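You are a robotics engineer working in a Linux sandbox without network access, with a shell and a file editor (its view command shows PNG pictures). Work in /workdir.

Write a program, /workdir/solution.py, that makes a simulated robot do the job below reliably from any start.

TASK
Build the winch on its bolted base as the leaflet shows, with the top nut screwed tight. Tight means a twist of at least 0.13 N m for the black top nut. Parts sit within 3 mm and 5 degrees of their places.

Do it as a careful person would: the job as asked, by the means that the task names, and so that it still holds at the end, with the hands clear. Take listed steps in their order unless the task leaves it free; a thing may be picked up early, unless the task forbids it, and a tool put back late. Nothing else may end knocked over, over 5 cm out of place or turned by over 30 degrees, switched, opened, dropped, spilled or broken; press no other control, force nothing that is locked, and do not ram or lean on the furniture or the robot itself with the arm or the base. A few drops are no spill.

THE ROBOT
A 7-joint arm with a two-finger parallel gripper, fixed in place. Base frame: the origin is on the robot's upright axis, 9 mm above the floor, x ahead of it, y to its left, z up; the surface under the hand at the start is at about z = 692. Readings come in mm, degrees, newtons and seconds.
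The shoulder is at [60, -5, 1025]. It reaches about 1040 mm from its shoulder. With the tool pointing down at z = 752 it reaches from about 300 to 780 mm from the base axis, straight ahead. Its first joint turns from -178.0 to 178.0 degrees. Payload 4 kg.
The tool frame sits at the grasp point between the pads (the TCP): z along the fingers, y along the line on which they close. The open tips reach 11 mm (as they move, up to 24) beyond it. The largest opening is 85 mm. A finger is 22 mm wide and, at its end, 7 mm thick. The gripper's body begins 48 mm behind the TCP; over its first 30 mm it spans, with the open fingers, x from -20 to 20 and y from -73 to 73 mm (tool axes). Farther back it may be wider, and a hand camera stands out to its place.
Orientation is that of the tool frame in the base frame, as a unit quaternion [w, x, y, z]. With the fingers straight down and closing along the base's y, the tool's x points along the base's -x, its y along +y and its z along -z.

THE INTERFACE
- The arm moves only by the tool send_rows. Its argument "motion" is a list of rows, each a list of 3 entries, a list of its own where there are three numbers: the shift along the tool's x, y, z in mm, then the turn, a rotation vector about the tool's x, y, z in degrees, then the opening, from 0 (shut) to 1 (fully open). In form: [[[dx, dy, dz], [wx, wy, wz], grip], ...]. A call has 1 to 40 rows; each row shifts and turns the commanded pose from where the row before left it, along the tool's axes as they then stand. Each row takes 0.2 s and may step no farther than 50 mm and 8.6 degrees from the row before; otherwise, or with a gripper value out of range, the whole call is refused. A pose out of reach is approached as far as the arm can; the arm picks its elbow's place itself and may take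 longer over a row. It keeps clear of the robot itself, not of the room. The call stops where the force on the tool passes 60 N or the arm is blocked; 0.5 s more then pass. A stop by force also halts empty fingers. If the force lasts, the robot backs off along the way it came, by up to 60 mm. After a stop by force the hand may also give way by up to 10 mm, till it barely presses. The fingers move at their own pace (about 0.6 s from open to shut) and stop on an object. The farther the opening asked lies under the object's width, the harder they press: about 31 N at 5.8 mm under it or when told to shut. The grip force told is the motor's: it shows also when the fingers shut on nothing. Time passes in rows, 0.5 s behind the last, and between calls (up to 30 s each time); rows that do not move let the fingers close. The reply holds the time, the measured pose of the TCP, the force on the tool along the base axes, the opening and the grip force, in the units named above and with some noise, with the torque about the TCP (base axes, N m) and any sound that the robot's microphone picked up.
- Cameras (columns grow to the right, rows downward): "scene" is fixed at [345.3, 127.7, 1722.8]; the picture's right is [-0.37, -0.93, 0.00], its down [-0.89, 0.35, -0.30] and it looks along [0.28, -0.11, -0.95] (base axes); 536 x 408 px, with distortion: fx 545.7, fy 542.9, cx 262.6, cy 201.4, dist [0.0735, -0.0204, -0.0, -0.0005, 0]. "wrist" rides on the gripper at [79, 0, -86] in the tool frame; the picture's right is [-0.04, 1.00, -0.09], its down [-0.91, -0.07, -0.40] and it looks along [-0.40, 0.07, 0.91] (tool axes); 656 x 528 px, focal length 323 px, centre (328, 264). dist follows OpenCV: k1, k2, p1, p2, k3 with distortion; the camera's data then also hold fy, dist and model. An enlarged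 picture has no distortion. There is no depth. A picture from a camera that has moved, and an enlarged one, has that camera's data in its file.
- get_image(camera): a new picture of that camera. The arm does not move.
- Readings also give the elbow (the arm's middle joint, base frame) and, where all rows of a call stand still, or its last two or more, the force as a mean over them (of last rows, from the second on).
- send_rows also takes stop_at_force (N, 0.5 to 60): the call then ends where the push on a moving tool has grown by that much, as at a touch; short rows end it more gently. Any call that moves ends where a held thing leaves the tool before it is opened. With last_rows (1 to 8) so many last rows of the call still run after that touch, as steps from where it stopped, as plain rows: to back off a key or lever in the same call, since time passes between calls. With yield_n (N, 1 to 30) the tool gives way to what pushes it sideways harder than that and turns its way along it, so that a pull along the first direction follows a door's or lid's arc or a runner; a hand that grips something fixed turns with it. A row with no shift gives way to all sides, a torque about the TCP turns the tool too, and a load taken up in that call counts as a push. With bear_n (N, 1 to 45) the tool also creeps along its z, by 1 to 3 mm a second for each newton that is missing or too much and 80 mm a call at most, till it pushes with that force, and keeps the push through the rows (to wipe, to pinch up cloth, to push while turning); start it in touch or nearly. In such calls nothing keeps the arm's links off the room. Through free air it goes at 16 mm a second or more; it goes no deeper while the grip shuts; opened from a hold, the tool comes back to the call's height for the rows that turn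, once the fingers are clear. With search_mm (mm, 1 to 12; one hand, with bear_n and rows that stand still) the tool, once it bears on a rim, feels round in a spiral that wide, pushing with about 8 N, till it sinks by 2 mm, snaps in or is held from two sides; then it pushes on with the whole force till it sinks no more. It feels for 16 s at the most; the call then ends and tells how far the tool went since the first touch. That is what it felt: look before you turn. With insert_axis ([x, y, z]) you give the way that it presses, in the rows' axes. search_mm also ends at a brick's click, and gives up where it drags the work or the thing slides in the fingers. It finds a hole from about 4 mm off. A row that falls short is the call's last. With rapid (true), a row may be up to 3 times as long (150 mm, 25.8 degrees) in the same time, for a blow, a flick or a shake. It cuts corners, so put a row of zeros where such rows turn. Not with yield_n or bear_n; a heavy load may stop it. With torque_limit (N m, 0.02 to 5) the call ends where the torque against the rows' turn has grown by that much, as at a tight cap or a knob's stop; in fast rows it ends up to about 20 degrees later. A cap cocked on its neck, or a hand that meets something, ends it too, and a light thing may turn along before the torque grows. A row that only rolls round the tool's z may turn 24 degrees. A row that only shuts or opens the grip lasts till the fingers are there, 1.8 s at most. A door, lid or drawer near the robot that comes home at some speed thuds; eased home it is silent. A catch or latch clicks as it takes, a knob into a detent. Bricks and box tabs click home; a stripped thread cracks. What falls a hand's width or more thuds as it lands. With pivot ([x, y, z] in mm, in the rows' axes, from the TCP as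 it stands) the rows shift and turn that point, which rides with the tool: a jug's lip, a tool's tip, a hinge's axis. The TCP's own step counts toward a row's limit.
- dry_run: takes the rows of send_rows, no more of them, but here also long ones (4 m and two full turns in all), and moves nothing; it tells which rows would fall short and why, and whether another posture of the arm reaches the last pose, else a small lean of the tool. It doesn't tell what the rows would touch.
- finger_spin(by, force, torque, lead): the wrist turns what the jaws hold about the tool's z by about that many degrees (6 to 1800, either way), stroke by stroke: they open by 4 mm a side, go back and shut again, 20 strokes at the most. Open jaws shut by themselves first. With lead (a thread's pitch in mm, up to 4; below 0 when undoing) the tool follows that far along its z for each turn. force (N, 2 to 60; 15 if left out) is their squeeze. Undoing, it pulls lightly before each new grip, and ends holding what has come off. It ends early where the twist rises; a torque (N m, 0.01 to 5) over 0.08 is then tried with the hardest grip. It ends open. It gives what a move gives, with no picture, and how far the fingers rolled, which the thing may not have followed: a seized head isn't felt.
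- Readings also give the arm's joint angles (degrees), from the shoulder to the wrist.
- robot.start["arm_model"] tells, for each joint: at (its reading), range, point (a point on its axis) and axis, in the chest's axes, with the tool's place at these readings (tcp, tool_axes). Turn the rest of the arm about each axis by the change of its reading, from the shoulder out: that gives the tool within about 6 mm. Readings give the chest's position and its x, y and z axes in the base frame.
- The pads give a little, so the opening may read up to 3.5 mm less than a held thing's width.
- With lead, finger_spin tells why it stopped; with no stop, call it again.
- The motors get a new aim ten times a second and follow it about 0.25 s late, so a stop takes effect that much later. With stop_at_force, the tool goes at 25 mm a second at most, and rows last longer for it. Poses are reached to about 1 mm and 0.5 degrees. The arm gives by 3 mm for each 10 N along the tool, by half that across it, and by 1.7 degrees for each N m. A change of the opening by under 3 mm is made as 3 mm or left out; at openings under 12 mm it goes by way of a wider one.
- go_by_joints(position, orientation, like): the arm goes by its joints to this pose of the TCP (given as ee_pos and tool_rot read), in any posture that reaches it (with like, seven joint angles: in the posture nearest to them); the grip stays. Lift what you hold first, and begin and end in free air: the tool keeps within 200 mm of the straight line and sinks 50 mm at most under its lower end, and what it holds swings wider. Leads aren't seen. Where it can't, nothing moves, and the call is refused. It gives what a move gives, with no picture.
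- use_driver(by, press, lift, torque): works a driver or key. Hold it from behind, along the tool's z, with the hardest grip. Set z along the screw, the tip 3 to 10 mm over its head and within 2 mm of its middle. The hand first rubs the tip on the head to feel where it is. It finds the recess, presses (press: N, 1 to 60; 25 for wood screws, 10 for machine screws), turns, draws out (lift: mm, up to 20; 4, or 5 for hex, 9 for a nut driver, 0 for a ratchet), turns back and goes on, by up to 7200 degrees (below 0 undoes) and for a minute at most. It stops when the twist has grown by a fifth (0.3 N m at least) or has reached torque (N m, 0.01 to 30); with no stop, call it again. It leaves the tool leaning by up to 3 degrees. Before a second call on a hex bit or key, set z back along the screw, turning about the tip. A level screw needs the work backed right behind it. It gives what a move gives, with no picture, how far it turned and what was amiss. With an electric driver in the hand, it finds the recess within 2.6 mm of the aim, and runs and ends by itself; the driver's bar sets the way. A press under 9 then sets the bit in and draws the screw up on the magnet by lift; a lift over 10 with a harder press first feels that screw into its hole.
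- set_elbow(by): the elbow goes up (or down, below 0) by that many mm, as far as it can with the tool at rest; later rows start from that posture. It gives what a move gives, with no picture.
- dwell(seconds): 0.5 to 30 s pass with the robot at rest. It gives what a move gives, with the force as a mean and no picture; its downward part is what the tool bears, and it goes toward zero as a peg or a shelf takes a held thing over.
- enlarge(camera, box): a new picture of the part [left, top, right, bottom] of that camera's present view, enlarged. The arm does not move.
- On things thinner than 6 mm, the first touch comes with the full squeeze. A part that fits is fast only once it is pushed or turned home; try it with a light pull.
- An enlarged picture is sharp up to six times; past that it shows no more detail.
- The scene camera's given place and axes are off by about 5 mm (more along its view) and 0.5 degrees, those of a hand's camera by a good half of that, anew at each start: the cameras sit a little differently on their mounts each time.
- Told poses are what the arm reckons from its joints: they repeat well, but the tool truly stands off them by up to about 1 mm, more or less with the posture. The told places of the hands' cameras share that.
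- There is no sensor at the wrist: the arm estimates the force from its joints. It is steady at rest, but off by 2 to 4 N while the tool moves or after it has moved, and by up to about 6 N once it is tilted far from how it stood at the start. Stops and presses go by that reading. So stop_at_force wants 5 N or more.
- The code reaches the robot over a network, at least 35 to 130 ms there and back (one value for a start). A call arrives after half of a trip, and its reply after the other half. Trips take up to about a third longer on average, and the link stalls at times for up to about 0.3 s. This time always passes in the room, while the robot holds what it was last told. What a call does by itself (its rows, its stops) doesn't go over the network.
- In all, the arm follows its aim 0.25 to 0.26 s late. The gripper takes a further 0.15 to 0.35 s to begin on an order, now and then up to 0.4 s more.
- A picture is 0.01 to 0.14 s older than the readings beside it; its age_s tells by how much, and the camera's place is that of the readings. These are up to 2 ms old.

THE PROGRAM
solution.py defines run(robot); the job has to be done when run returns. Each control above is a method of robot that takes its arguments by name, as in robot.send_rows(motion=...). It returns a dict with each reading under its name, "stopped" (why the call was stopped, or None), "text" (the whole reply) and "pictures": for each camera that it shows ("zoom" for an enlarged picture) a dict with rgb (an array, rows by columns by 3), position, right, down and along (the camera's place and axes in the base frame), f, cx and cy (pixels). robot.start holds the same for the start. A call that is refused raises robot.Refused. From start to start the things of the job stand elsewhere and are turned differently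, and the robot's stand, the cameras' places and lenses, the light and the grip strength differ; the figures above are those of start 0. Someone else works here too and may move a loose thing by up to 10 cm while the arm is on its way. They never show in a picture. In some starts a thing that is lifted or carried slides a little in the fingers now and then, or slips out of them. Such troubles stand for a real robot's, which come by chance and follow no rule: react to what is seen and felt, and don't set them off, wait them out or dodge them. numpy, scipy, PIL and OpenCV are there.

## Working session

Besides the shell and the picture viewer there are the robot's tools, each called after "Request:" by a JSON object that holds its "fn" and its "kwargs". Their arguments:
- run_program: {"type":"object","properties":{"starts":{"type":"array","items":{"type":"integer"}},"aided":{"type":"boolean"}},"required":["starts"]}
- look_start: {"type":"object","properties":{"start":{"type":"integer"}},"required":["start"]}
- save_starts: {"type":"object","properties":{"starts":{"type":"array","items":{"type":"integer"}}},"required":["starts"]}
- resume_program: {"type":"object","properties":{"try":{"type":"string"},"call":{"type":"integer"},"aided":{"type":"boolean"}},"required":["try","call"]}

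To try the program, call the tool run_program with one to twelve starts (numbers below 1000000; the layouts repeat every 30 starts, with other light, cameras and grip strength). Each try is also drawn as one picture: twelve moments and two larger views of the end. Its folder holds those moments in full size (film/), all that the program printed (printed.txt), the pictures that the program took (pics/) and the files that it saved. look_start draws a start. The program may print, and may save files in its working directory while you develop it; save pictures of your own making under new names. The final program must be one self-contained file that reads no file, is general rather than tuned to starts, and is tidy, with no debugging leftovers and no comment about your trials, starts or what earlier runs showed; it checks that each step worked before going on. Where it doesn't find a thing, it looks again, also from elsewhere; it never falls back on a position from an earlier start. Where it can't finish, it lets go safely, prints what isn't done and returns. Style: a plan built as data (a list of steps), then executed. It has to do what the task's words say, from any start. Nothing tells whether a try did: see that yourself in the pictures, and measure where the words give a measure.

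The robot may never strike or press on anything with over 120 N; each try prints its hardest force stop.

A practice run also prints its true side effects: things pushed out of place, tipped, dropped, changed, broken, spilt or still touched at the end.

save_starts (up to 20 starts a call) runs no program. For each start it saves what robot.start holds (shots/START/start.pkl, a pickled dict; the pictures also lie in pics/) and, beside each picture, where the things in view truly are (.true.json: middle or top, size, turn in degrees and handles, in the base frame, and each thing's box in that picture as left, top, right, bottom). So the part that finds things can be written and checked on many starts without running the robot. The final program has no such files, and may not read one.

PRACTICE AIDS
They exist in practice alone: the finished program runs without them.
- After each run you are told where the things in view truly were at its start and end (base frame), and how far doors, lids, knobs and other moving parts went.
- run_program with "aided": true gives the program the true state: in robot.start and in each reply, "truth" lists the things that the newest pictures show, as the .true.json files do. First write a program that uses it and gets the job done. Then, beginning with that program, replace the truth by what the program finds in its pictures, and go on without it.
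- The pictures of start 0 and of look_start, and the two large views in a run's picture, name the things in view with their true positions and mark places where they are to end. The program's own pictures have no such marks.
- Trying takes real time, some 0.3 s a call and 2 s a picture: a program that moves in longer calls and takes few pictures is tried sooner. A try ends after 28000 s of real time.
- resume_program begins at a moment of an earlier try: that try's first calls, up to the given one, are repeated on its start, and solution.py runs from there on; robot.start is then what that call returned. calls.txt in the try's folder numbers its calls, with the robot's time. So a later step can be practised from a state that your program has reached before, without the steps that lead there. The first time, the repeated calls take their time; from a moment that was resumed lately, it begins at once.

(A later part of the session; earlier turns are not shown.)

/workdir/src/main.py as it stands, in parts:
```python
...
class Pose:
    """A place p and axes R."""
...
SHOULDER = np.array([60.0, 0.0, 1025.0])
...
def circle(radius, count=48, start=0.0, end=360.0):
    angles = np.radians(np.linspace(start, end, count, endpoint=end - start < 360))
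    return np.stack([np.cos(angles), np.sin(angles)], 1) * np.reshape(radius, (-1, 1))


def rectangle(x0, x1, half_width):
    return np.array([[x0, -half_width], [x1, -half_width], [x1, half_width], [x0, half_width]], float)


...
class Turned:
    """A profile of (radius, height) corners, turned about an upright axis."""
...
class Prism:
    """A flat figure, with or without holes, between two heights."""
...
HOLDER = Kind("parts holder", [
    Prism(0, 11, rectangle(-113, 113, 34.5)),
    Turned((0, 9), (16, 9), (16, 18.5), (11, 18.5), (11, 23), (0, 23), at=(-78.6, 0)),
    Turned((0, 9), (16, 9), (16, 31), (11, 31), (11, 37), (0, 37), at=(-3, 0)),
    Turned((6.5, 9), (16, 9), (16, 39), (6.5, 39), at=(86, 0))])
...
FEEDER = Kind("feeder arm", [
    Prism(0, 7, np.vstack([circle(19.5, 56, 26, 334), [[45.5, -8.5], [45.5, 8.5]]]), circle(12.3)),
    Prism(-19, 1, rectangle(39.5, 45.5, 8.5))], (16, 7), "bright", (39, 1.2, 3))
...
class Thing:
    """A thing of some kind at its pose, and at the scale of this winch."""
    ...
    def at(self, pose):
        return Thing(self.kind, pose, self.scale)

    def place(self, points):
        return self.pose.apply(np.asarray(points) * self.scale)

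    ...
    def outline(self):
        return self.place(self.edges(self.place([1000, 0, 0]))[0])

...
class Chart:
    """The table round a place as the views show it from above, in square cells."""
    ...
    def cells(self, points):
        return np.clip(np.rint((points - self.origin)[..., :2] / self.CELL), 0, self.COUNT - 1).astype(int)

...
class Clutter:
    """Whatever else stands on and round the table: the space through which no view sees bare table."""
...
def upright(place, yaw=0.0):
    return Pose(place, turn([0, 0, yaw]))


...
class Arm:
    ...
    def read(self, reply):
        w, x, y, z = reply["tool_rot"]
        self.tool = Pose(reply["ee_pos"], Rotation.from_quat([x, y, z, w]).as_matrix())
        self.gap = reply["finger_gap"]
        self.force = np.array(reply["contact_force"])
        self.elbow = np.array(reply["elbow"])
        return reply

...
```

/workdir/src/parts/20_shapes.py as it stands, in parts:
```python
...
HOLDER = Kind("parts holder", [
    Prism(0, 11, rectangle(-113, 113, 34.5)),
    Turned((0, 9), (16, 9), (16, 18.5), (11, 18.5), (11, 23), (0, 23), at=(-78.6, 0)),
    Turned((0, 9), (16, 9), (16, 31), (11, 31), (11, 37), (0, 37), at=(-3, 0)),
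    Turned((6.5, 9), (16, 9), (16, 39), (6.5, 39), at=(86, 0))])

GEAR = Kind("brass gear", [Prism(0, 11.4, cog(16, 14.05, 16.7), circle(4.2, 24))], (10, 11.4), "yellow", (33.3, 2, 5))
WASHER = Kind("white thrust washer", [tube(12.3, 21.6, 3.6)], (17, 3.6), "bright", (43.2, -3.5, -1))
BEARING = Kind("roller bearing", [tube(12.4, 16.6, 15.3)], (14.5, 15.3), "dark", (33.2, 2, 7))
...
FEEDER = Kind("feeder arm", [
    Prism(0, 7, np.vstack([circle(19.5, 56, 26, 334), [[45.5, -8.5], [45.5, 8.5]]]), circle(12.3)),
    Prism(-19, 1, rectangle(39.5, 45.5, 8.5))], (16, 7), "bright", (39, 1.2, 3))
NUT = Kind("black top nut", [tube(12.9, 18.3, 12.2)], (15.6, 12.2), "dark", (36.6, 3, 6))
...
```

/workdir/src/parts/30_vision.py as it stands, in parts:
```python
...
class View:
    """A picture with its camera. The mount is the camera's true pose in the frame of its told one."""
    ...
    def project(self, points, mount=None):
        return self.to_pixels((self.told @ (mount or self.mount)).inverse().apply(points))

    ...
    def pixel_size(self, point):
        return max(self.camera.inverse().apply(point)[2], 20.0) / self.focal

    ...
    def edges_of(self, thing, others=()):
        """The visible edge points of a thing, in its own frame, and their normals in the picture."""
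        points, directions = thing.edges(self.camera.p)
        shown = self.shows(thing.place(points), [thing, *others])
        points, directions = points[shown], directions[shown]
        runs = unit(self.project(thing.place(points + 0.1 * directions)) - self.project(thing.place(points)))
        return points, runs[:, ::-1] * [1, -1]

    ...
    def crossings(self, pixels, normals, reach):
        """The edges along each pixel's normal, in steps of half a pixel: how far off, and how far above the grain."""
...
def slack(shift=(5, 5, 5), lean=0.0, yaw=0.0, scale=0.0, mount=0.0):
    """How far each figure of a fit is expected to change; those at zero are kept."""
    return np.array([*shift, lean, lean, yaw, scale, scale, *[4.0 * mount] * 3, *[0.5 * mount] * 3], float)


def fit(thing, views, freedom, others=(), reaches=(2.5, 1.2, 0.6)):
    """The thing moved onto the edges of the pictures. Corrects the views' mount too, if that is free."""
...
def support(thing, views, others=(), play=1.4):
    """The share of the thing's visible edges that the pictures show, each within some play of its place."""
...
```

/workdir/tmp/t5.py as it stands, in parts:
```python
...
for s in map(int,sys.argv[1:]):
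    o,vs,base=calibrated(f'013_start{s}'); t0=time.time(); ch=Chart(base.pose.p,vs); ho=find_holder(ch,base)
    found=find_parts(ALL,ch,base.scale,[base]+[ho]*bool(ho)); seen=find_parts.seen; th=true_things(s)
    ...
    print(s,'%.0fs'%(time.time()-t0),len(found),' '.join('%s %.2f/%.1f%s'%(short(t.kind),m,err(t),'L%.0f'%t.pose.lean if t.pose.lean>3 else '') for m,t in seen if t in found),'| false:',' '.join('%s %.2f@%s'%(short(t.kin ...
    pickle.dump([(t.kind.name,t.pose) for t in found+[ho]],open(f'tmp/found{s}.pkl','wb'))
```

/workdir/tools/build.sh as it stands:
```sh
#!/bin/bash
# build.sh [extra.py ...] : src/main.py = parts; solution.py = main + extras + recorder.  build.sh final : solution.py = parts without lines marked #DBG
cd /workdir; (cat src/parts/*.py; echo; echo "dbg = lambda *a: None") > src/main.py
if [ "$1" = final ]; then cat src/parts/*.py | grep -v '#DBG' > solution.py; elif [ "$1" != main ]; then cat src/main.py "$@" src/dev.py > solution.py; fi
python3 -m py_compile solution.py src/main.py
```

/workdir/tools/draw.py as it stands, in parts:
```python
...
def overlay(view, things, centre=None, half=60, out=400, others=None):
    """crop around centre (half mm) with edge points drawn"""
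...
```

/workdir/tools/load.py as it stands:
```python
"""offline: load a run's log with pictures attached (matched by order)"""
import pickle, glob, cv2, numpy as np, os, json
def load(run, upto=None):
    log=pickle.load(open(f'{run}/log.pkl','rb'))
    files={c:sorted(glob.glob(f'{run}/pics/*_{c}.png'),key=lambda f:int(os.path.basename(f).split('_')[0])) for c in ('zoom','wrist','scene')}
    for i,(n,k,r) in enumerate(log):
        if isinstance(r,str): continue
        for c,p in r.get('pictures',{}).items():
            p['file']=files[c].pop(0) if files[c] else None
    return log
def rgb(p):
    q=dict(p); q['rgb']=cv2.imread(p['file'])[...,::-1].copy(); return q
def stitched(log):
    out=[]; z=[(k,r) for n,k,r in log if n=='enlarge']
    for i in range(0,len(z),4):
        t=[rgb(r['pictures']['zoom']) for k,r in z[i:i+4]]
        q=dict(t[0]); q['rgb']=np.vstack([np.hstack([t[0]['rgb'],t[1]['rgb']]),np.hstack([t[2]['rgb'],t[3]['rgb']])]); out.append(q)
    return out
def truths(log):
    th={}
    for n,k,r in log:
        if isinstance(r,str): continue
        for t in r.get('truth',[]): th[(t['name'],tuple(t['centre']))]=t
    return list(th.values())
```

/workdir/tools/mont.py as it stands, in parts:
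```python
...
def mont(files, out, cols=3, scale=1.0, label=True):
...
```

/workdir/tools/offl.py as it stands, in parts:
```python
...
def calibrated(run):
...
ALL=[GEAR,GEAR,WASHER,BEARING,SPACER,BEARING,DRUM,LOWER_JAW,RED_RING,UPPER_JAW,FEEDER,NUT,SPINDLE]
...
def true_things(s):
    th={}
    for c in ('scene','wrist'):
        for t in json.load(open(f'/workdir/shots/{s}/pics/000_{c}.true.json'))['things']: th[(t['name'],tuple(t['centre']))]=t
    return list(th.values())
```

```bash
cd /workdir && cat > tmp/t8.py <<'E'
import sys; sys.path[:0]=['tools']
from offl import *
o,vs,base=calibrated('013_start0'); th=true_things(0)
L=lambda r:pickle.load(open(f'runs/{r}_start0/shots.pkl','rb'))
mk=lambda x:View(x,o.mount,Pose(x['p'],x['R']),x['gap'])
S4,S5,S8=L('004'),L('005'),L('008')
ims=[]
t=[x for x in th if 'feeder' in x['name']][0]
p=Thing(FEEDER,upright([*t['centre'][:2],t['foot_top_z'][0]],t['yaw']),base.scale); p=p.at(p.pose@Pose([-13,0,19]))
mine=[mk(S4[69]),mk(S4[70]),mk(S5[54]),mk(S5[55])]
p=fit(p,mine,slack(yaw=5,lean=5)); print(p.pose.p,p.pose.lean,[round(support(p,[v]),2) for v in mine])
ims+=[overlay(v,[p],p.outline.mean(0),38,400) for v in mine]
for i in (18,19,20,21): ims.append(cv2.resize(S8[i]['rgb'][...,::-1],(400,322)))
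t=[x for x in th if 'holder' in x['name']][0]
ho=Thing(HOLDER,dict(pickle.load(open('tmp/found0.pkl','rb')))['parts holder'],base.scale)
mine=[mk(S4[75]),mk(S4[76]),mk(S4[53]),mk(S4[54])]
ho=fit(ho,mine,slack((5,5,0),yaw=3)); print(ho.pose.p,t)
mont(ims,'tmp/a.png',4)
mont([overlay(v,[ho],None,0,800) for v in mine],'tmp/b.png',2)
E
export OMP_NUM_THREADS=1 OPENBLAS_NUM_THREADS=1; tools/build.sh main; timeout 200 python3 tmp/t8.py
```

```text
[515.68 -11.16 711.7 ] 2.0067775713250895 [np.float64(0.69), np.float64(0.64), np.float64(0.63), np.float64(0.64)]
[ 533.04 -218.35  691.78] {'name': 'wooden parts holder', 'centre': [534.0, -218.0, 711.0], 'size': [226.0, 69.0, 39.0], 'yaw': -105.0, 'tilt': 0, 'foot_top_z': [692.0, 731.0], 'box': [201, 179, 397, 268]}
```

View /workdir/tmp/a.png

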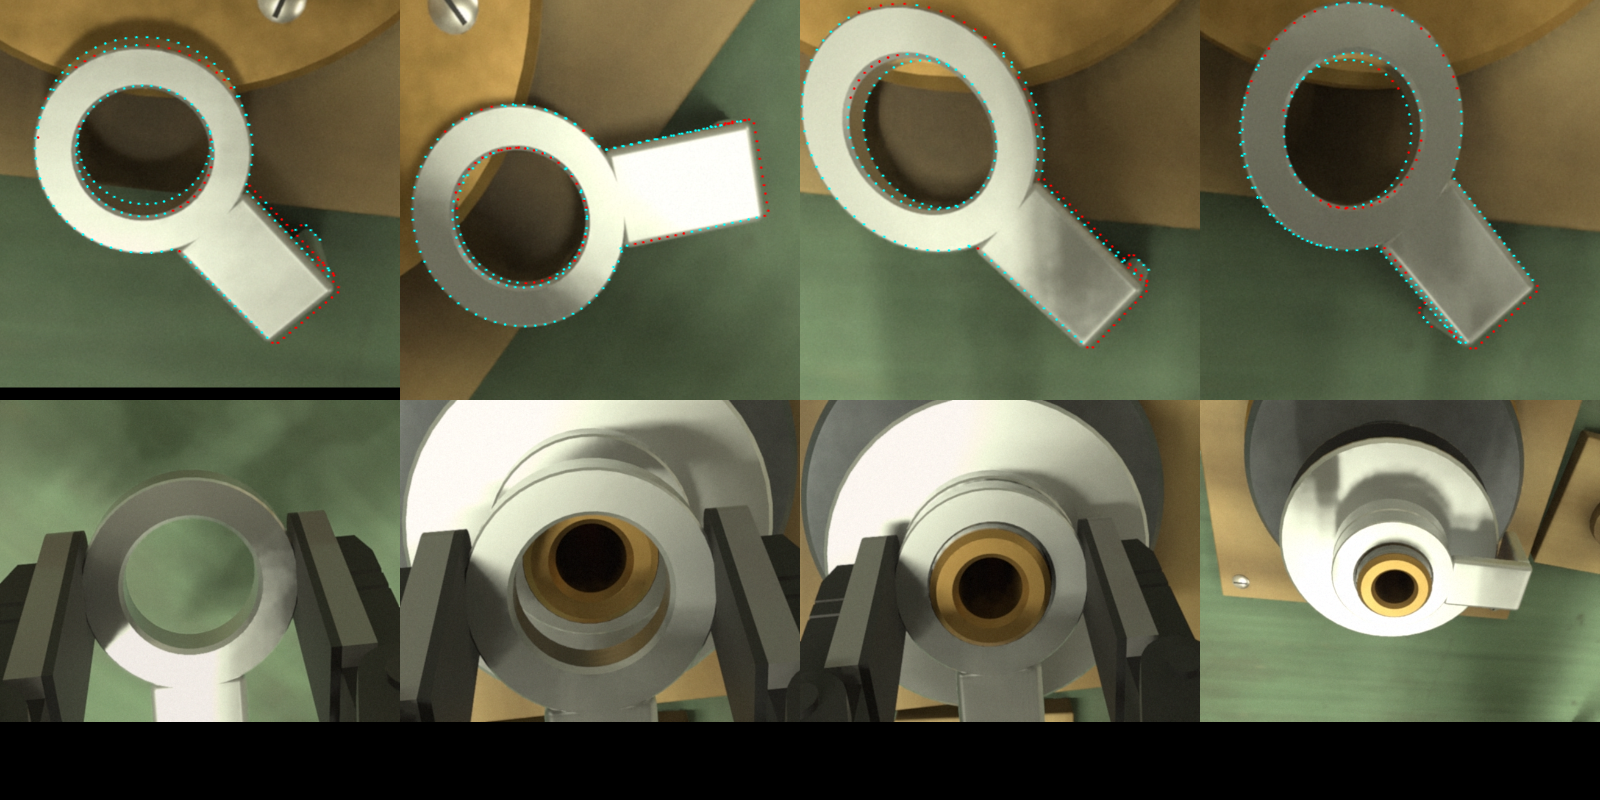

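View /workdir/tmp/b.png

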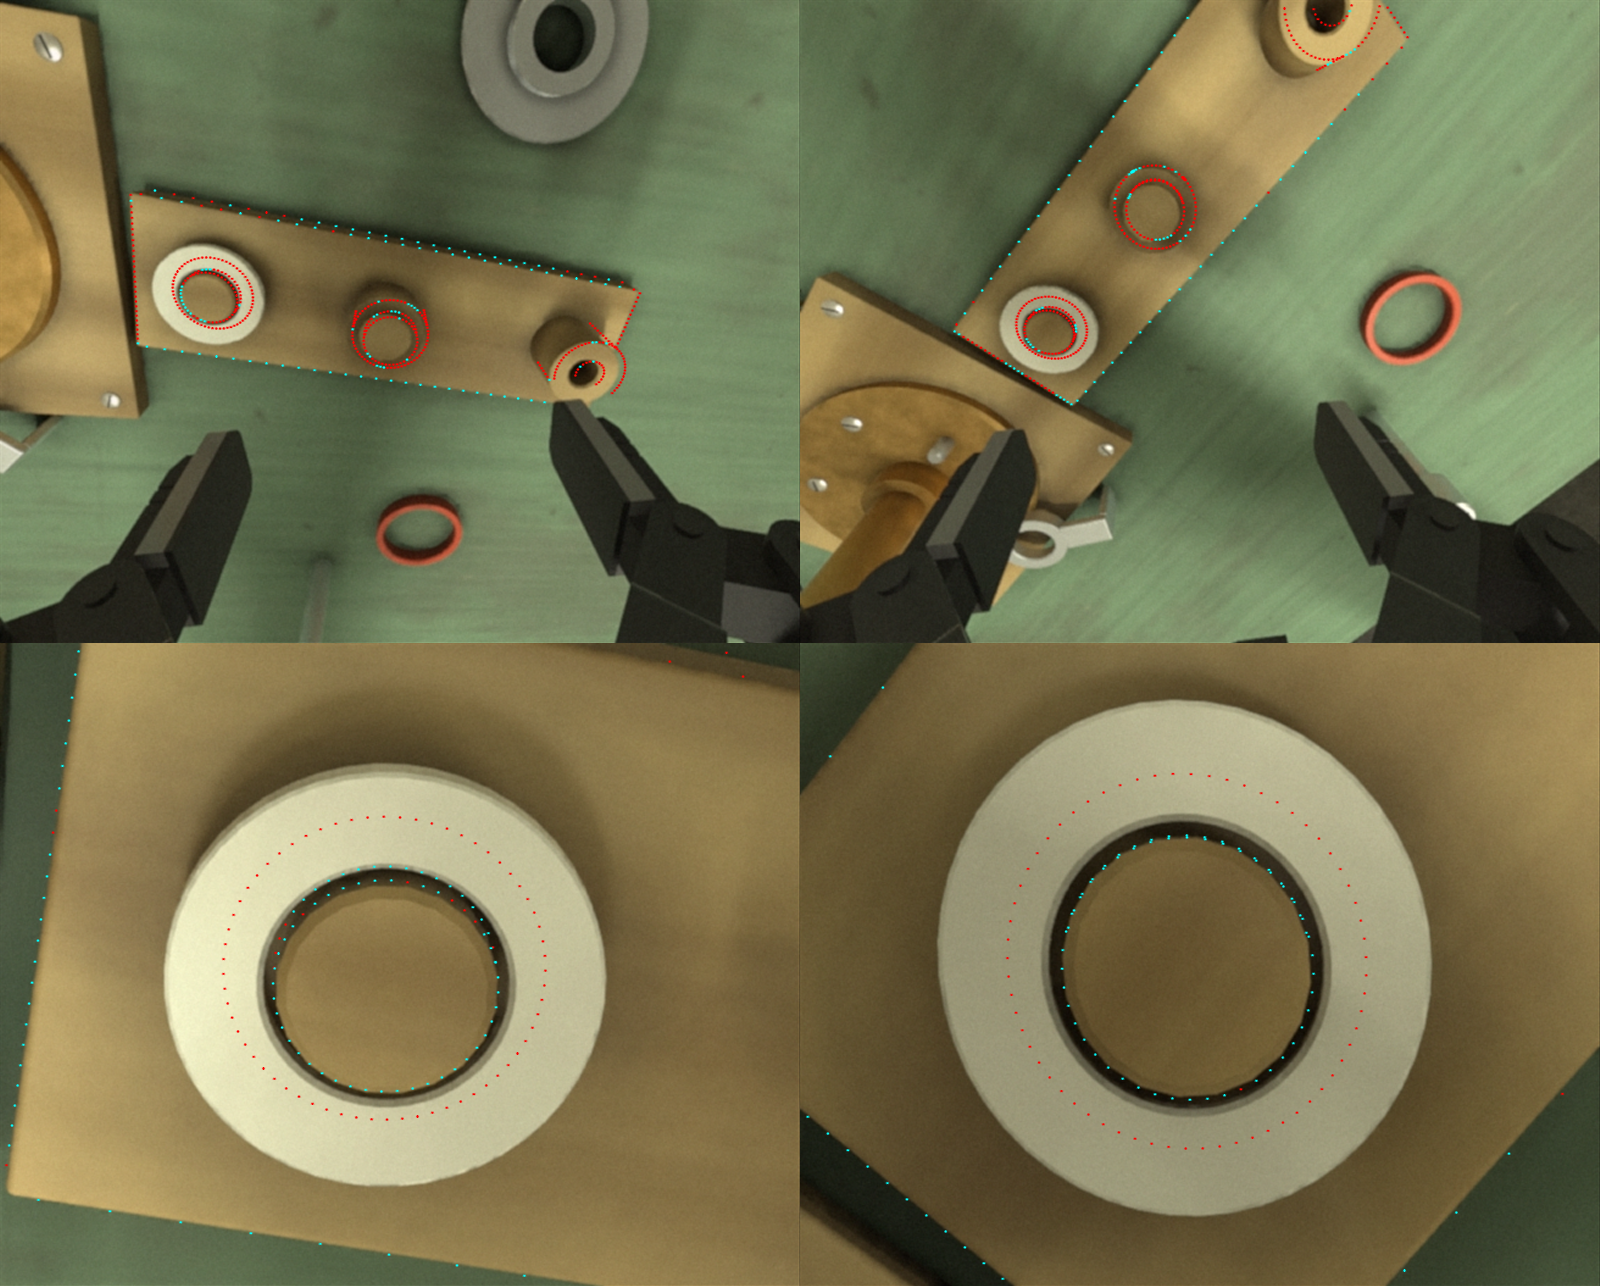

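```bash
cd /workdir && cat > tmp/t9.py <<'E'
import sys; sys.path[:0]=['tools']
from offl import *
o,vs,base=calibrated('013_start0'); th=true_things(0)
L=lambda r:pickle.load(open(f'runs/{r}_start0/shots.pkl','rb'))
mk=lambda x:View(x,o.mount,Pose(x['p'],x['R']),x['gap'])
S4,S5,S8=L('004'),L('005'),L('008'); print(base.scale)
def soft(t,views,sig):
    tot=n=0
    for v in views:
        P,N=v.edges_of(t)
        if len(P)<10: continue
        sz=v.pixel_size(t.pose.p); w,st=v.crossings(v.project(t.place(P)),N,max(3*sig/sz,2))
        tot+=(np.minimum(st/8,1)*np.exp(-(w*sz/sig)**2/2)).max(1).sum(); n+=len(P)
    return tot/n
def opt(make,x,pose,views,fr,sig,stepsz):
    t=fit(Thing(make(*x),pose,base.scale),views,fr); best=soft(t,views,sig)
    for it in range(4):
        for i in range(len(x)):
            for d in (-2,-1,1,2):
                y=list(x); y[i]+=d*stepsz[i]; u=Thing(make(*y),t.pose,base.scale); s=soft(u,views,sig)
                if s>best: best,x,t=s,y,u
        t=fit(t,views,fr); best=soft(t,views,sig); print(np.round(x,2),round(best,3),t.pose.p,round(t.pose.lean,1),round(t.pose.yaw,1))
def feeder(R,b,L,w,h,leg,low): return FEEDER._replace(pieces=[Prism(0,h,np.vstack([circle(R,56,25,335),[[L,-w],[L,w]]]),circle(b)),Prism(low,1,rectangle(leg,L,w))])
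t=[x for x in th if 'feeder' in x['name']][0]
pose=upright([*t['centre'][:2],t['foot_top_z'][0]],t['yaw'])@Pose([-13,0,19])
opt(feeder,[19.5,12.3,45,8.3,7,39.5,-19],pose,[mk(S4[69]),mk(S4[70]),mk(S5[54]),mk(S5[55])],slack(yaw=5,lean=5),.25,[.1,.1,.15,.1,.2,.4,.5])
def holder(L,W,H,x2,h2,t2,r2,x3,r3,b3,h3): return HOLDER._replace(pieces=[Prism(0,H,rectangle(-L,L,W)),Turned((0,9),(r2,9),(r2,h2),(10.8,h2),(10.8,t2),(0,t2),at=(x2,0)),Turned((b3,9),(r3,9),(r3,h3),(b3,h3),at=(x3,0))])
opt(holder,[112.5,34.3,11,-3.5,30,36,15,83.5,15,6.5,39],dict(pickle.load(open('tmp/found0.pkl','rb')))['parts holder'],[mk(S4[75]),mk(S4[76])]+vs,slack((5,5,0),yaw=3),.5,[.3,.2,.4,.4,.6,.6,.3,.4,.3,.3,.5])
E
export OMP_NUM_THREADS=1 OPENBLAS_NUM_THREADS=1; timeout 500 python3 tmp/t9.py
```

```text
[1. 1. 1.]
[ 19.5  12.1  45.    8.3   7.   39.9 -19. ] 0.672 [515.69 -11.14 711.91] 1.8 -141.0
[ 19.5   12.    44.55   8.4    7.    40.3  -19.5 ] 0.698 [515.72 -11.12 712.  ] 1.2 -140.9
[ 19.4   12.    44.25   8.4    7.2   40.7  -19.5 ] 0.719 [515.72 -11.07 711.92] 1.2 -140.9
[ 19.4  12.   44.1   8.4   7.2  40.7 -19.5] 0.722 [515.71 -11.09 711.95] 1.2 -140.9
[112.5  34.1  11.4  -4.7  29.4  34.8  14.1  83.5  15.3   6.5  39.5] 0.544 [ 533.31 -217.79  691.78] 0.0 -104.7
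[112.5  34.1  11.8  -4.7  29.4  35.4  13.2  83.1  15.3   6.5  40. ] 0.58 [ 533.29 -217.92  691.78] 0.0 -104.7
[112.2  34.1  11.8  -4.7  30.6  35.4  12.3  83.1  15.6   6.5  40. ] 0.605 [ 533.34 -217.95  691.78] 0.0 -104.6
[112.2  34.1  11.8  -4.7  29.4  35.4  11.4  83.1  15.6   6.5  40. ] 0.622 [ 533.32 -217.92  691.78] 0.0 -104.6
```

```bash
cd /workdir && ls src && tail -n 60 src/exp3.py 2>/dev/null; ls runs/010_start0 runs/011_start0; head -c 3500 runs/010_start0/printed.txt; echo ------; head -c 3000 runs/011_start0/printed.txt
```

```text
__pycache__
dev.py
exp2.py
explib.py
main.py
parts
survey_exp.py
runs/010_start0:
calls.txt
film
film.png
pics
printed.txt
shots.pkl
solution.py

runs/011_start0:
calls.txt
film
film.png
pics
printed.txt
solution.py
0 80 [0.19, 0.28, 0.06] [2.8, -0.8, -1.5] 88.6
0 40 [0.3, 0.18, -0.05] [1.6, -2.0, -2.5] 55.5
0 0 [0.09, -0.03, 0.15] [-0.4, -0.7, -0.3] 22.8
0 -40 [0.12, 0.12, -0.03] [0.6, -0.4, -1.8] -11.3
go [586.1 -22.2 829.3] err [0.4 0.1 0.6] [ 0.1 -0.1 20.7] t 556.1 F [0.0, -1.1, -1.7] M [0.32, 0.09, -0.1] gap 35.8 30.2 stopped in row 3: the torque grew by the amount asked; the commanded pose is now the measured one 
0 -80 [0.32, 0.09, -0.1] [0.0, -1.1, -1.7] -27.4
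[('feeder arm', [584.0, -35.0, 788.0], -101.0, 0, [775.0, 801.0]), ('black top nut', [586.0, -22.0, 808.0], 74.0, 0, [802.0, 814.0])]
still [586.1 -22.2 829.3] err [0. 0. 0.] [0. 0. 0.] t 557.4 F [0.0, -1.2, -1.7] M [0.34, 0.08, -0.1] gap 35.8 30.1  
jaw 48 [586.2 -22.2 829.4] err [0.1 0.  0.1] [-0.  -0.   0.3] t 558.6 F [-0.1, -1.4, -1.6] M [0.38, 0.04, 0.06] gap 48.3 0.1  
spin [586.3 -22.4 829.2] err [0. 0. 0.] [0. 0. 0.] t 571.0 F [-0.1, -0.9, -0.7] M [0.32, -0.05, 0.01] gap 53.8 0.0 the twist at the wrist rose to the torque asked for {'fingers rolled': 2.0, 'strokes': 2}
[('feeder arm', [584.0, -35.0, 788.0], -101.0, 0, [775.0, 801.0]), ('black top nut', [586.0, -22.0, 808.0], 74.0, 0, [802.0, 814.0])]
 1299.1]
chest position: [-0.1, 0.1, 1024.8]
chest axes: [[1.0, 0.0, 0.0], [0.0, 1.0, 0.0], [0.0, 0.0, 1.0]]
fingers rolled: 2.0
strokes: 2
stopped: the twist at the wrist rose to the torque asked for
--- pick spindle
go [ 358.9 -158.2  778.1] err [0.1 0.1 0.1] [0.  0.1 0.1] t 580.7 F [0.3, -0.6, -0.8] M [0.15, 0.05, 0.12] gap 33.6 0.0  
jaw 13.600000000000001 [ 358.9 -158.1  778.2] err [0.1 0.2 0.2] [0.  0.1 0.1] t 582.7 F [0.4, -0.6, -0.7] M [0.15, 0.06, 0.12] gap 21.1 30.2  
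go [ 358.8 -158.2  808. ] err [ 0.   0.1 -0. ] [0.  0.1 0.1] t 583.9 F [0.8, -0.8, -4.0] M [0.16, 0.11, -0.08] gap 21.1 29.9  
go [585.4 -22.  908.7] err [-0.1  0.3  0.5] [ 0.2 -0.1 -0.1] t 589.9 F [0.7, -1.5, -2.2] M [0.34, 0.16, 0.03] gap 21.1 30.5  
go [585.8 -22.5 838.7] err [ 0.3 -0.2  5.5] [ 0.2  0.  -0.1] t 596.0 F [-0.1, -1.2, 0.4] M [0.26, 0.13, 0.16] gap 21.1 29.8 stopped in row 25: the force on the tool changed by as much as was asked; the commanded pose now lies on the row's line, as far along as the tool got 
bottom at [ 0.3  0.1 60.5]
jaw 40 [585.8 -22.5 838.7] err [0. 0. 0.] [ 0.2  0.  -0.1] t 597.2 F [0.2, -1.5, -0.1] M [0.3, 0.09, 0.18] gap 40.0 0.2  
go [585.6 -22.5 899. ] err [-0.2  0.   0.3] [ 0.2 -0.1 -0.1] t 598.4 F [0.4, -1.5, 0.3] M [0.38, 0.14, -0.01] gap 40.0 0.0  
[('feeder arm', [584.0, -35.0, 788.0], -101.0, 0, [775.0, 801.0]), ('winch spindle', [587.0, -22.0, 788.0], -76.0, 0, [749.0, 826.0]), ('black top nut', [586.0, -22.0, 808.0], 74.0, 0, [802.0, 814.0])]
------
[23.1, 48.6, 45.7, 87.9, -38.3, 60.1, -35.1]
elbow [586.6 -22.7 829.5] err [ 0.3 -0.2  0.3] [-0.2 -0.   0.2] t 573.1 F [0.5, -0.7, -1.5] M [0.12, 0.17, 0.08] gap 53.8 0.1  {'out of reach, approached as far as the arm can': 'row 1'}
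[5.5, 42.5, 13.7, 87.1, -11.6, 51.9, -55.7]
elbow [586.2 -22.7 829.2] err [-0.1 -0.2  0. ] [-0.2 -0.   0.1] t 574.0 F [0.5, -0.6, -1.5] M [0.1, 0.15, 0.09] gap 53.8 0.1  {'out of reach, approached as far as the arm can': 'row 1'}
[5.6, 42.5, 13.7, 87.1, -11.7, 52.0, -55.7]
[0, 0, 328, 264] 645.7 656.0 528.0 (528, 656, 3)
[328, 264, 656, 528] 645.7 0.0 0.0 (528, 656, 3)
refused -30 is not a number from 0 to 656
[300, 200, 320, 220] 5165.7 616.0 1128.0 (528, 656, 3)
[100.5, 100.5, 200.5, 150.5] 2117.9 1492.4 1172.6 (528, 656, 3)
spin 0.4 [586.  -22.3 829.3] err [0. 0. 0.] [0. 0. 0.] t 587.6 F [0.5, -0.5, -1.9] M [0.22, 0.1, 0.06] gap 55.0 0.1 the twist at the wrist rose to the torque asked for {'fingers rolled': 2.0, 'strokes': 2}
[('feeder arm', [584.0, -35.0, 788.0], -101.0, 0, [775.0, 801.0]), ('black top nut', [586.0, -22.0, 808.0], 72.0, 0, [802.0, 814.0])]
spin 0.5 [585.9 -21.7 829.6] err [0. 0. 0.] [0. 0. 0.] t 600.3 F [0.4, -1.6, 0.0] M [0.44, 0.11, -0.01] gap 55.0 0.1 the twist at the wrist rose to the torque asked for {'fingers rolled': 8.0, 'strokes': 2}
[('feeder arm', [584.0, -35.0, 788.0], -101.0, 0, [775.0, 801.0]), ('black top nut', [586.0, -22.0, 808.0], 71.0, 0, [802.0, 814.0])]
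spin 0.7 [586.  -21.5 829.7] err [0. 0. 0.] [0. 0. 0.] t 612.9 F [1.7, -1.5, -1.0] M [0.4, 0.23, 0.11] gap 54.1 0.0 the twist at the wrist rose to the torque asked for {'fingers rolled': 7.0, 'strokes': 2}
[('feeder arm', [584.0, -35.0, 788.0], -101.0, 0, [775.0, 801.0]), ('black top nut', [586.0, -22.0, 808.0], 73.0, 0, [802.0, 814.0])]
spin 1.0 [586.1 -21.4 829.6] err [0. 0. 0.] [0. 0. 0.] t 620.0 F [1.0, 0.0, -1.7] M [0.12, 0.19, 0.07] gap 55.0 0.0  {'fingers rolled': 40.0, 'strokes': 1}
[('feeder arm', [584.0, -35.0, 788.0], -101.0, 0, [775.0, 801.0]), ('black top nut', [586.0, -22.0, 808.0], 70.0, 0, [802.0, 814.0])]
spin 1.5 [586.9 -22.2 829.9] err [0. 0. 0.] [0. 0. 0.] t 626.8 F [0.8, -0.3, -1.1] M [0.16, 0.04, 0.03] gap 55.0 0.0  {'fingers rolled': 40.0, 'strokes': 1}
[('feeder arm', [584.0, -35.0, 788.0], -101.0, 0, [775.0, 801.0]), ('black top nut', [586.0, -22.0, 808.0], 70.0, 0, [802.0, 814.0])]
```

```bash
cd /workdir && head -c 5000 runs/009_start0/printed.txt
```

```text
--- pick nut
go [465.4 241.2 718. ] err [0.  0.  0.2] [-0.2 -0.1  0.3] t 380.8 F [-0.6, 1.6, -1.0] M [-0.08, -0.05, 0.04] gap 48.6 0.1  
jaw 28.5 [465.2 241.2 717.9] err [-0.2  0.   0.1] [-0.2 -0.1  0.3] t 382.7 F [-0.5, 1.6, -1.0] M [-0.08, -0.04, 0.05] gap 36.8 30.1  
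go [465.9 241.2 748.1] err [0.5 0.  0.3] [-0.2 -0.1  0.1] t 383.9 F [-0.1, -0.8, -3.8] M [0.33, -0.07, 0.01] gap 36.8 30.1  
--- place nut
go [585.7 -22.2 841.6] err [ 0.2  0.1 -0.3] [-0.2  0.   0.1] t 388.5 F [1.9, -0.5, -0.9] M [0.16, 0.33, 0.06] gap 35.8 29.1  
go [585.5 -22.3 833.3] err [-0.  -0.   9.4] [-0.2  0.   0.1] t 390.4 F [1.4, 0.8, 0.7] M [0.01, 0.35, 0.08] gap 35.8 28.9 stopped in row 6: the force on the tool changed by as much as was asked; the commanded pose now lies on the row's line, as far along as the tool got 
bottom at [ -0.   -0.1 115.4] seat 108.0
still [585.5 -22.3 833.3] err [0. 0. 0.] [-0.2  0.   0.1] t 391.7 F [1.4, 0.7, 0.6] M [0.02, 0.36, 0.09] gap 35.8 28.7  
[('feeder arm', [584.0, -35.0, 788.0], -101.0, 0, [775.0, 801.0]), ('black top nut', [586.0, -22.0, 813.0], -106.0, 0, [807.0, 819.0])]
spin [586.2 -22.3 832.4] err [0. 0. 0.] [0. 0. 0.] t 400.9 F [0.8, -1.0, -0.5] M [0.29, 0.07, 0.07] gap 54.4 0.0  {'fingers rolled': 180.0, 'strokes': 2}
[('feeder arm', [584.0, -35.0, 788.0], -101.0, 0, [775.0, 801.0]), ('black top nut', [586.0, -22.0, 812.0], 74.0, 0, [806.0, 818.0])]
t: 400.9
ee_pos: [586.2, -22.3, 832.4]
tool_rot: [-0.001, -0.001, 1.0, 0.003]
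contact_force: [0.8, -1.0, -0.5]
mean force: [0.83, -0.88, -0.46]
moment: [0.29, 0.07, 0.07]
finger_gap: 54.4
finger_force: 0.0
joint angles: [22.5, 48.0, 44.7, 87.8, -37.4, 60.1, -148.0]
elbow: [354.2, 114.1, 1303.2]
chest position: [-0.1, 0.1, 1024.8]
chest axes: [[1.0, 0.0, 0.0], [0.0, 1.0, 0.0], [0.0, 0.0, 1.0]]
fingers rolled: 180.0
strokes: 2
spin [586.  -22.1 831.9] err [0. 0. 0.] [0. 0. 0.] t 426.7 F [1.4, -0.4, -2.2] M [0.2, 0.15, 0.07] gap 54.4 0.2  {'fingers rolled': 180.0, 'strokes': 3}
[('feeder arm', [584.0, -35.0, 788.0], -101.0, 0, [775.0, 801.0]), ('black top nut', [586.0, -22.0, 812.0], -106.0, 0, [806.0, 818.0])]
spin [585.9 -22.  831.5] err [0. 0. 0.] [0. 0. 0.] t 452.6 F [0.3, -2.1, 0.0] M [0.4, 0.11, -0.06] gap 54.1 0.1  {'fingers rolled': 180.0, 'strokes': 3}
[('feeder arm', [584.0, -35.0, 788.0], -101.0, 0, [775.0, 801.0]), ('black top nut', [586.0, -22.0, 811.0], 75.0, 0, [805.0, 817.0])]
spin [585.8 -22.2 830.8] err [0. 0. 0.] [0. 0. 0.] t 478.0 F [1.1, 0.5, -1.1] M [0.07, 0.19, 0.06] gap 54.1 0.1  {'fingers rolled': 180.0, 'strokes': 3}
[('feeder arm', [584.0, -35.0, 788.0], -101.0, 0, [775.0, 801.0]), ('black top nut', [586.0, -22.0, 810.0], -105.0, 0, [804.0, 816.0])]
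spin [585.5 -22.  830.7] err [0. 0. 0.] [0. 0. 0.] t 503.5 F [0.8, -1.1, 0.3] M [0.29, 0.13, 0.01] gap 54.1 0.2  {'fingers rolled': 180.0, 'strokes': 3}
[('feeder arm', [584.0, -35.0, 788.0], -101.0, 0, [775.0, 801.0]), ('black top nut', [586.0, -22.0, 810.0], 75.0, 0, [803.0, 816.0])]
spin [586.1 -21.9 830.3] err [0. 0. 0.] [0. 0. 0.] t 529.6 F [1.0, 0.5, -2.1] M [0.06, 0.22, 0.01] gap 54.1 0.0  {'fingers rolled': 180.0, 'strokes': 3}
[('feeder arm', [584.0, -35.0, 788.0], -101.0, 0, [775.0, 801.0]), ('black top nut', [586.0, -22.0, 809.0], -106.0, 0, [803.0, 815.0])]
```

```bash
cd /workdir && python3 - <<'E'
p='src/parts/20_shapes.py'; s=open(p).read()
s=s.replace("""    Prism(0, 11, rectangle(-113, 113, 34.5)),
    Turned((0, 9), (16, 9), (16, 18.5), (11, 18.5), (11, 23), (0, 23), at=(-78.6, 0)),
    Turned((0, 9), (16, 9), (16, 31), (11, 31), (11, 37), (0, 37), at=(-3, 0)),
    Turned((6.5, 9), (16, 9), (16, 39), (6.5, 39), at=(86, 0))])""","""    Prism(0, 11.8, rectangle(-112.3, 112.3, 34.1)),
    Turned((0, 9), (15, 9), (15, 18.3), (10.8, 18.3), (10.8, 23), (0, 23), at=(-78.6, 0)),
    Turned((0, 9), (14.5, 9), (14.5, 30), (10.8, 30), (10.8, 35.4), (0, 35.4), at=(-4.7, 0)),
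    Turned((6.5, 9), (15.5, 9), (15.5, 39.5), (6.5, 39.5), at=(83.2, 0))])""")
s=s.replace("""    Prism(0, 7, np.vstack([circle(19.5, 56, 26, 334), [[45.5, -8.5], [45.5, 8.5]]]), circle(12.3)),
    Prism(-19, 1, rectangle(39.5, 45.5, 8.5))]""","""    Prism(0, 7, np.vstack([circle(19.5, 56, 25.5, 334.5), [[44.5, -8.4], [44.5, 8.4]]]), circle(12.1)),
    Prism(-19.3, 1, rectangle(40.5, 44.5, 8.4))]""")
s=s.replace("(43.2, -3.5, -1)","(43.2, -3.5, 1)")
open(p,'w').write(s)
E
grep -n "mean force" runs/009_start0/printed.txt | head -2; python3 - <<'E'
import pickle
log=pickle.load(open('/workdir/runs/013_start0/log.pkl','rb'))
print([ (n) for n,k,r in log][:20]); r=[r for n,k,r in log if n=='send_rows'][3]; print({k:v for k,v in r.items() if k not in('truth','text')})
E
```

```text
17:mean force: [0.83, -0.88, -0.46]
['start', 'send_rows', 'send_rows', 'go_by_joints', 'send_rows', 'send_rows', 'enlarge', 'enlarge', 'enlarge', 'enlarge', 'send_rows', 'send_rows', 'enlarge', 'enlarge', 'enlarge', 'enlarge', 'send_rows', 'send_rows', 'enlarge', 'enlarge']
{'stopped': None, 't': 12.8, 'ee_pos': [590.0, 0.1, 992.4], 'tool_rot': [-0.002, 0.988, 0.0, 0.157], 'contact_force': [-0.8, 0.7, 0.7], 'mean force': [-0.77, 0.72, 0.64], 'moment': [0.09, -0.05, 0.04], 'finger_gap': 85.1, 'finger_force': 0.2, 'joint angles': [-1.5, 20.7, -1.7, 94.1, 0.6, 47.1, -0.3], 'elbow': [208.1, -9.3, 1418.0], "joints allow a turn about the tool's z of": [230.0, -230.0], 'chest position': [-0.1, 0.1, 1024.8], 'chest axes': [[1.0, 0.0, 0.0], [0.0, 1.0, 0.0], [0.0, 0.0, 1.0]], 'pictures': {}}
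```

```bash
cd /workdir && cat > tmp/t10.py <<'E'
import sys; sys.path[:0]=['tools']
from offl import *
K={k.name:k for k in ALL+[HOLDER]}; ims=[]
for s in map(int,sys.argv[1:]):
    o,vs,base=calibrated(f'013_start{s}'); ch=Chart(base.pose.p,vs)
    th=[Thing(K[n],p,base.scale) for n,p in pickle.load(open(f'tmp/found{s}.pkl','rb'))]+[base]
    cl=Clutter(ch,th); h=(cl.field<0).sum(-1)*9.
    im=cv2.applyColorMap(np.uint8(h.clip(0,255)),cv2.COLORMAP_JET); im=cv2.resize(im,(480,480),interpolation=cv2.INTER_NEAREST)
    im[ch.table&(cv2.resize(h,(480,480),interpolation=cv2.INTER_NEAREST)==0)]=(40,70,40)
    for t in th:
        for c in ch.cells(t.outline): im[c[0],c[1]]=255
    c=ch.cells(SHOULDER); cv2.circle(im,(int(c[1]),int(c[0])),5,(255,255,255),-1); cv2.putText(im,str(s),(5,20),0,.7,(255,255,255),2)
    ims.append(im[40:440,40:440])
mont(ims,'tmp/a.png',4); print('ok')
E
export OMP_NUM_THREADS=1 OPENBLAS_NUM_THREADS=1; tools/build.sh main; timeout 400 python3 tmp/t10.py 0 1 2 3 5 7 10 11
```

```text
ok
```

View /workdir/tmp/a.png

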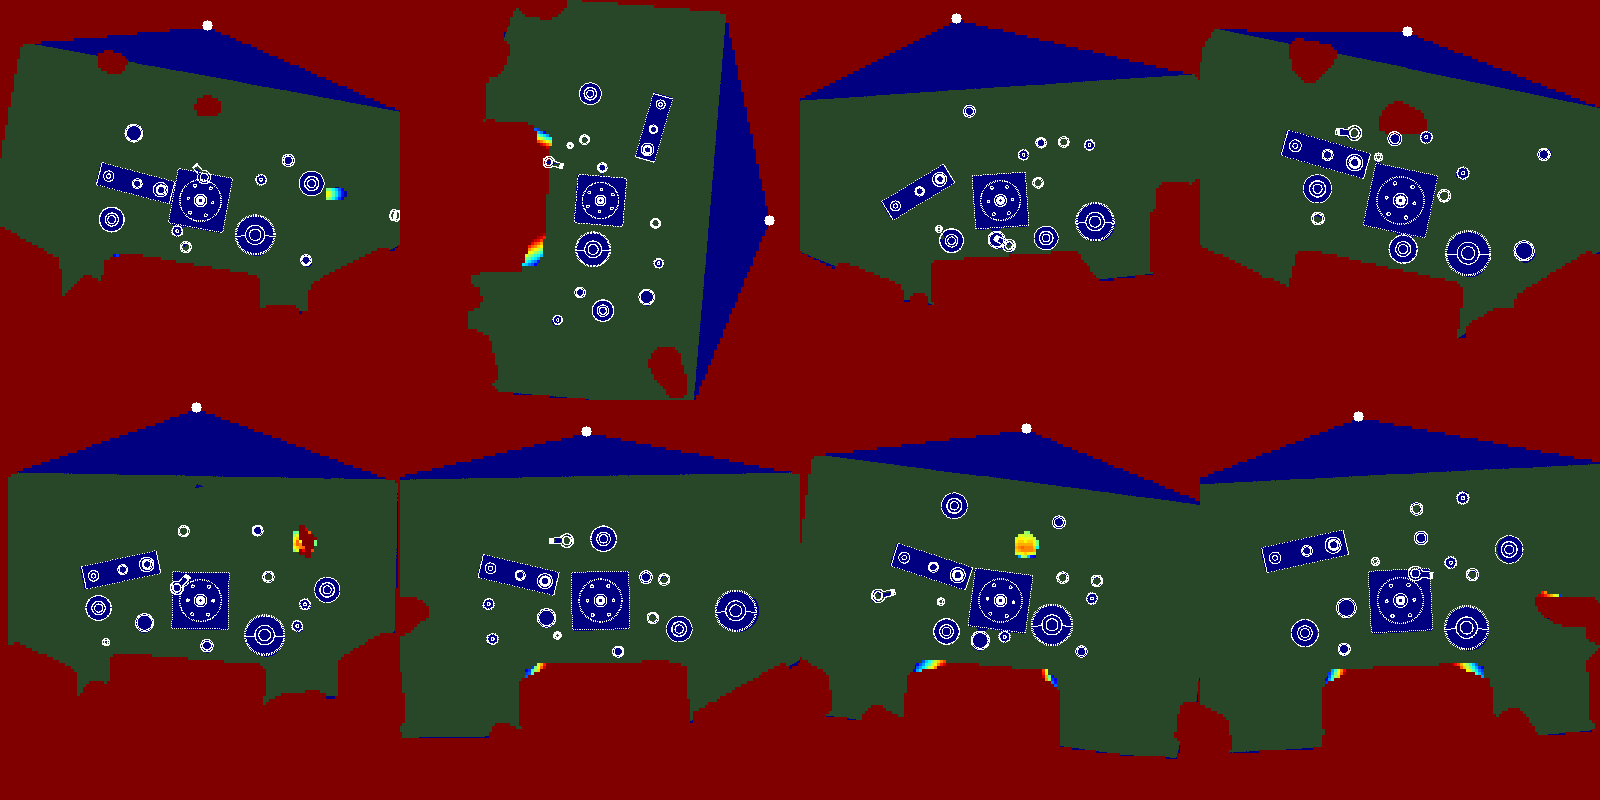

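```bash
cd /workdir && cat > tmp/t11.py <<'E'
import sys; sys.path[:0]=['tools']
from offl import *
ims=[]
for s in map(int,sys.argv[1:]):
    o,vs,base=calibrated(f'013_start{s}')
    ims+=[cv2.resize(vs[i].rgb[...,::-1],(500,402),interpolation=cv2.INTER_AREA) for i in (0,1,3)]
mont(ims,'tmp/a.png',3); print('ok')
E
export OMP_NUM_THREADS=1 OPENBLAS_NUM_THREADS=1; timeout 400 python3 tmp/t11.py 1 2 3
```

```text
ok
```

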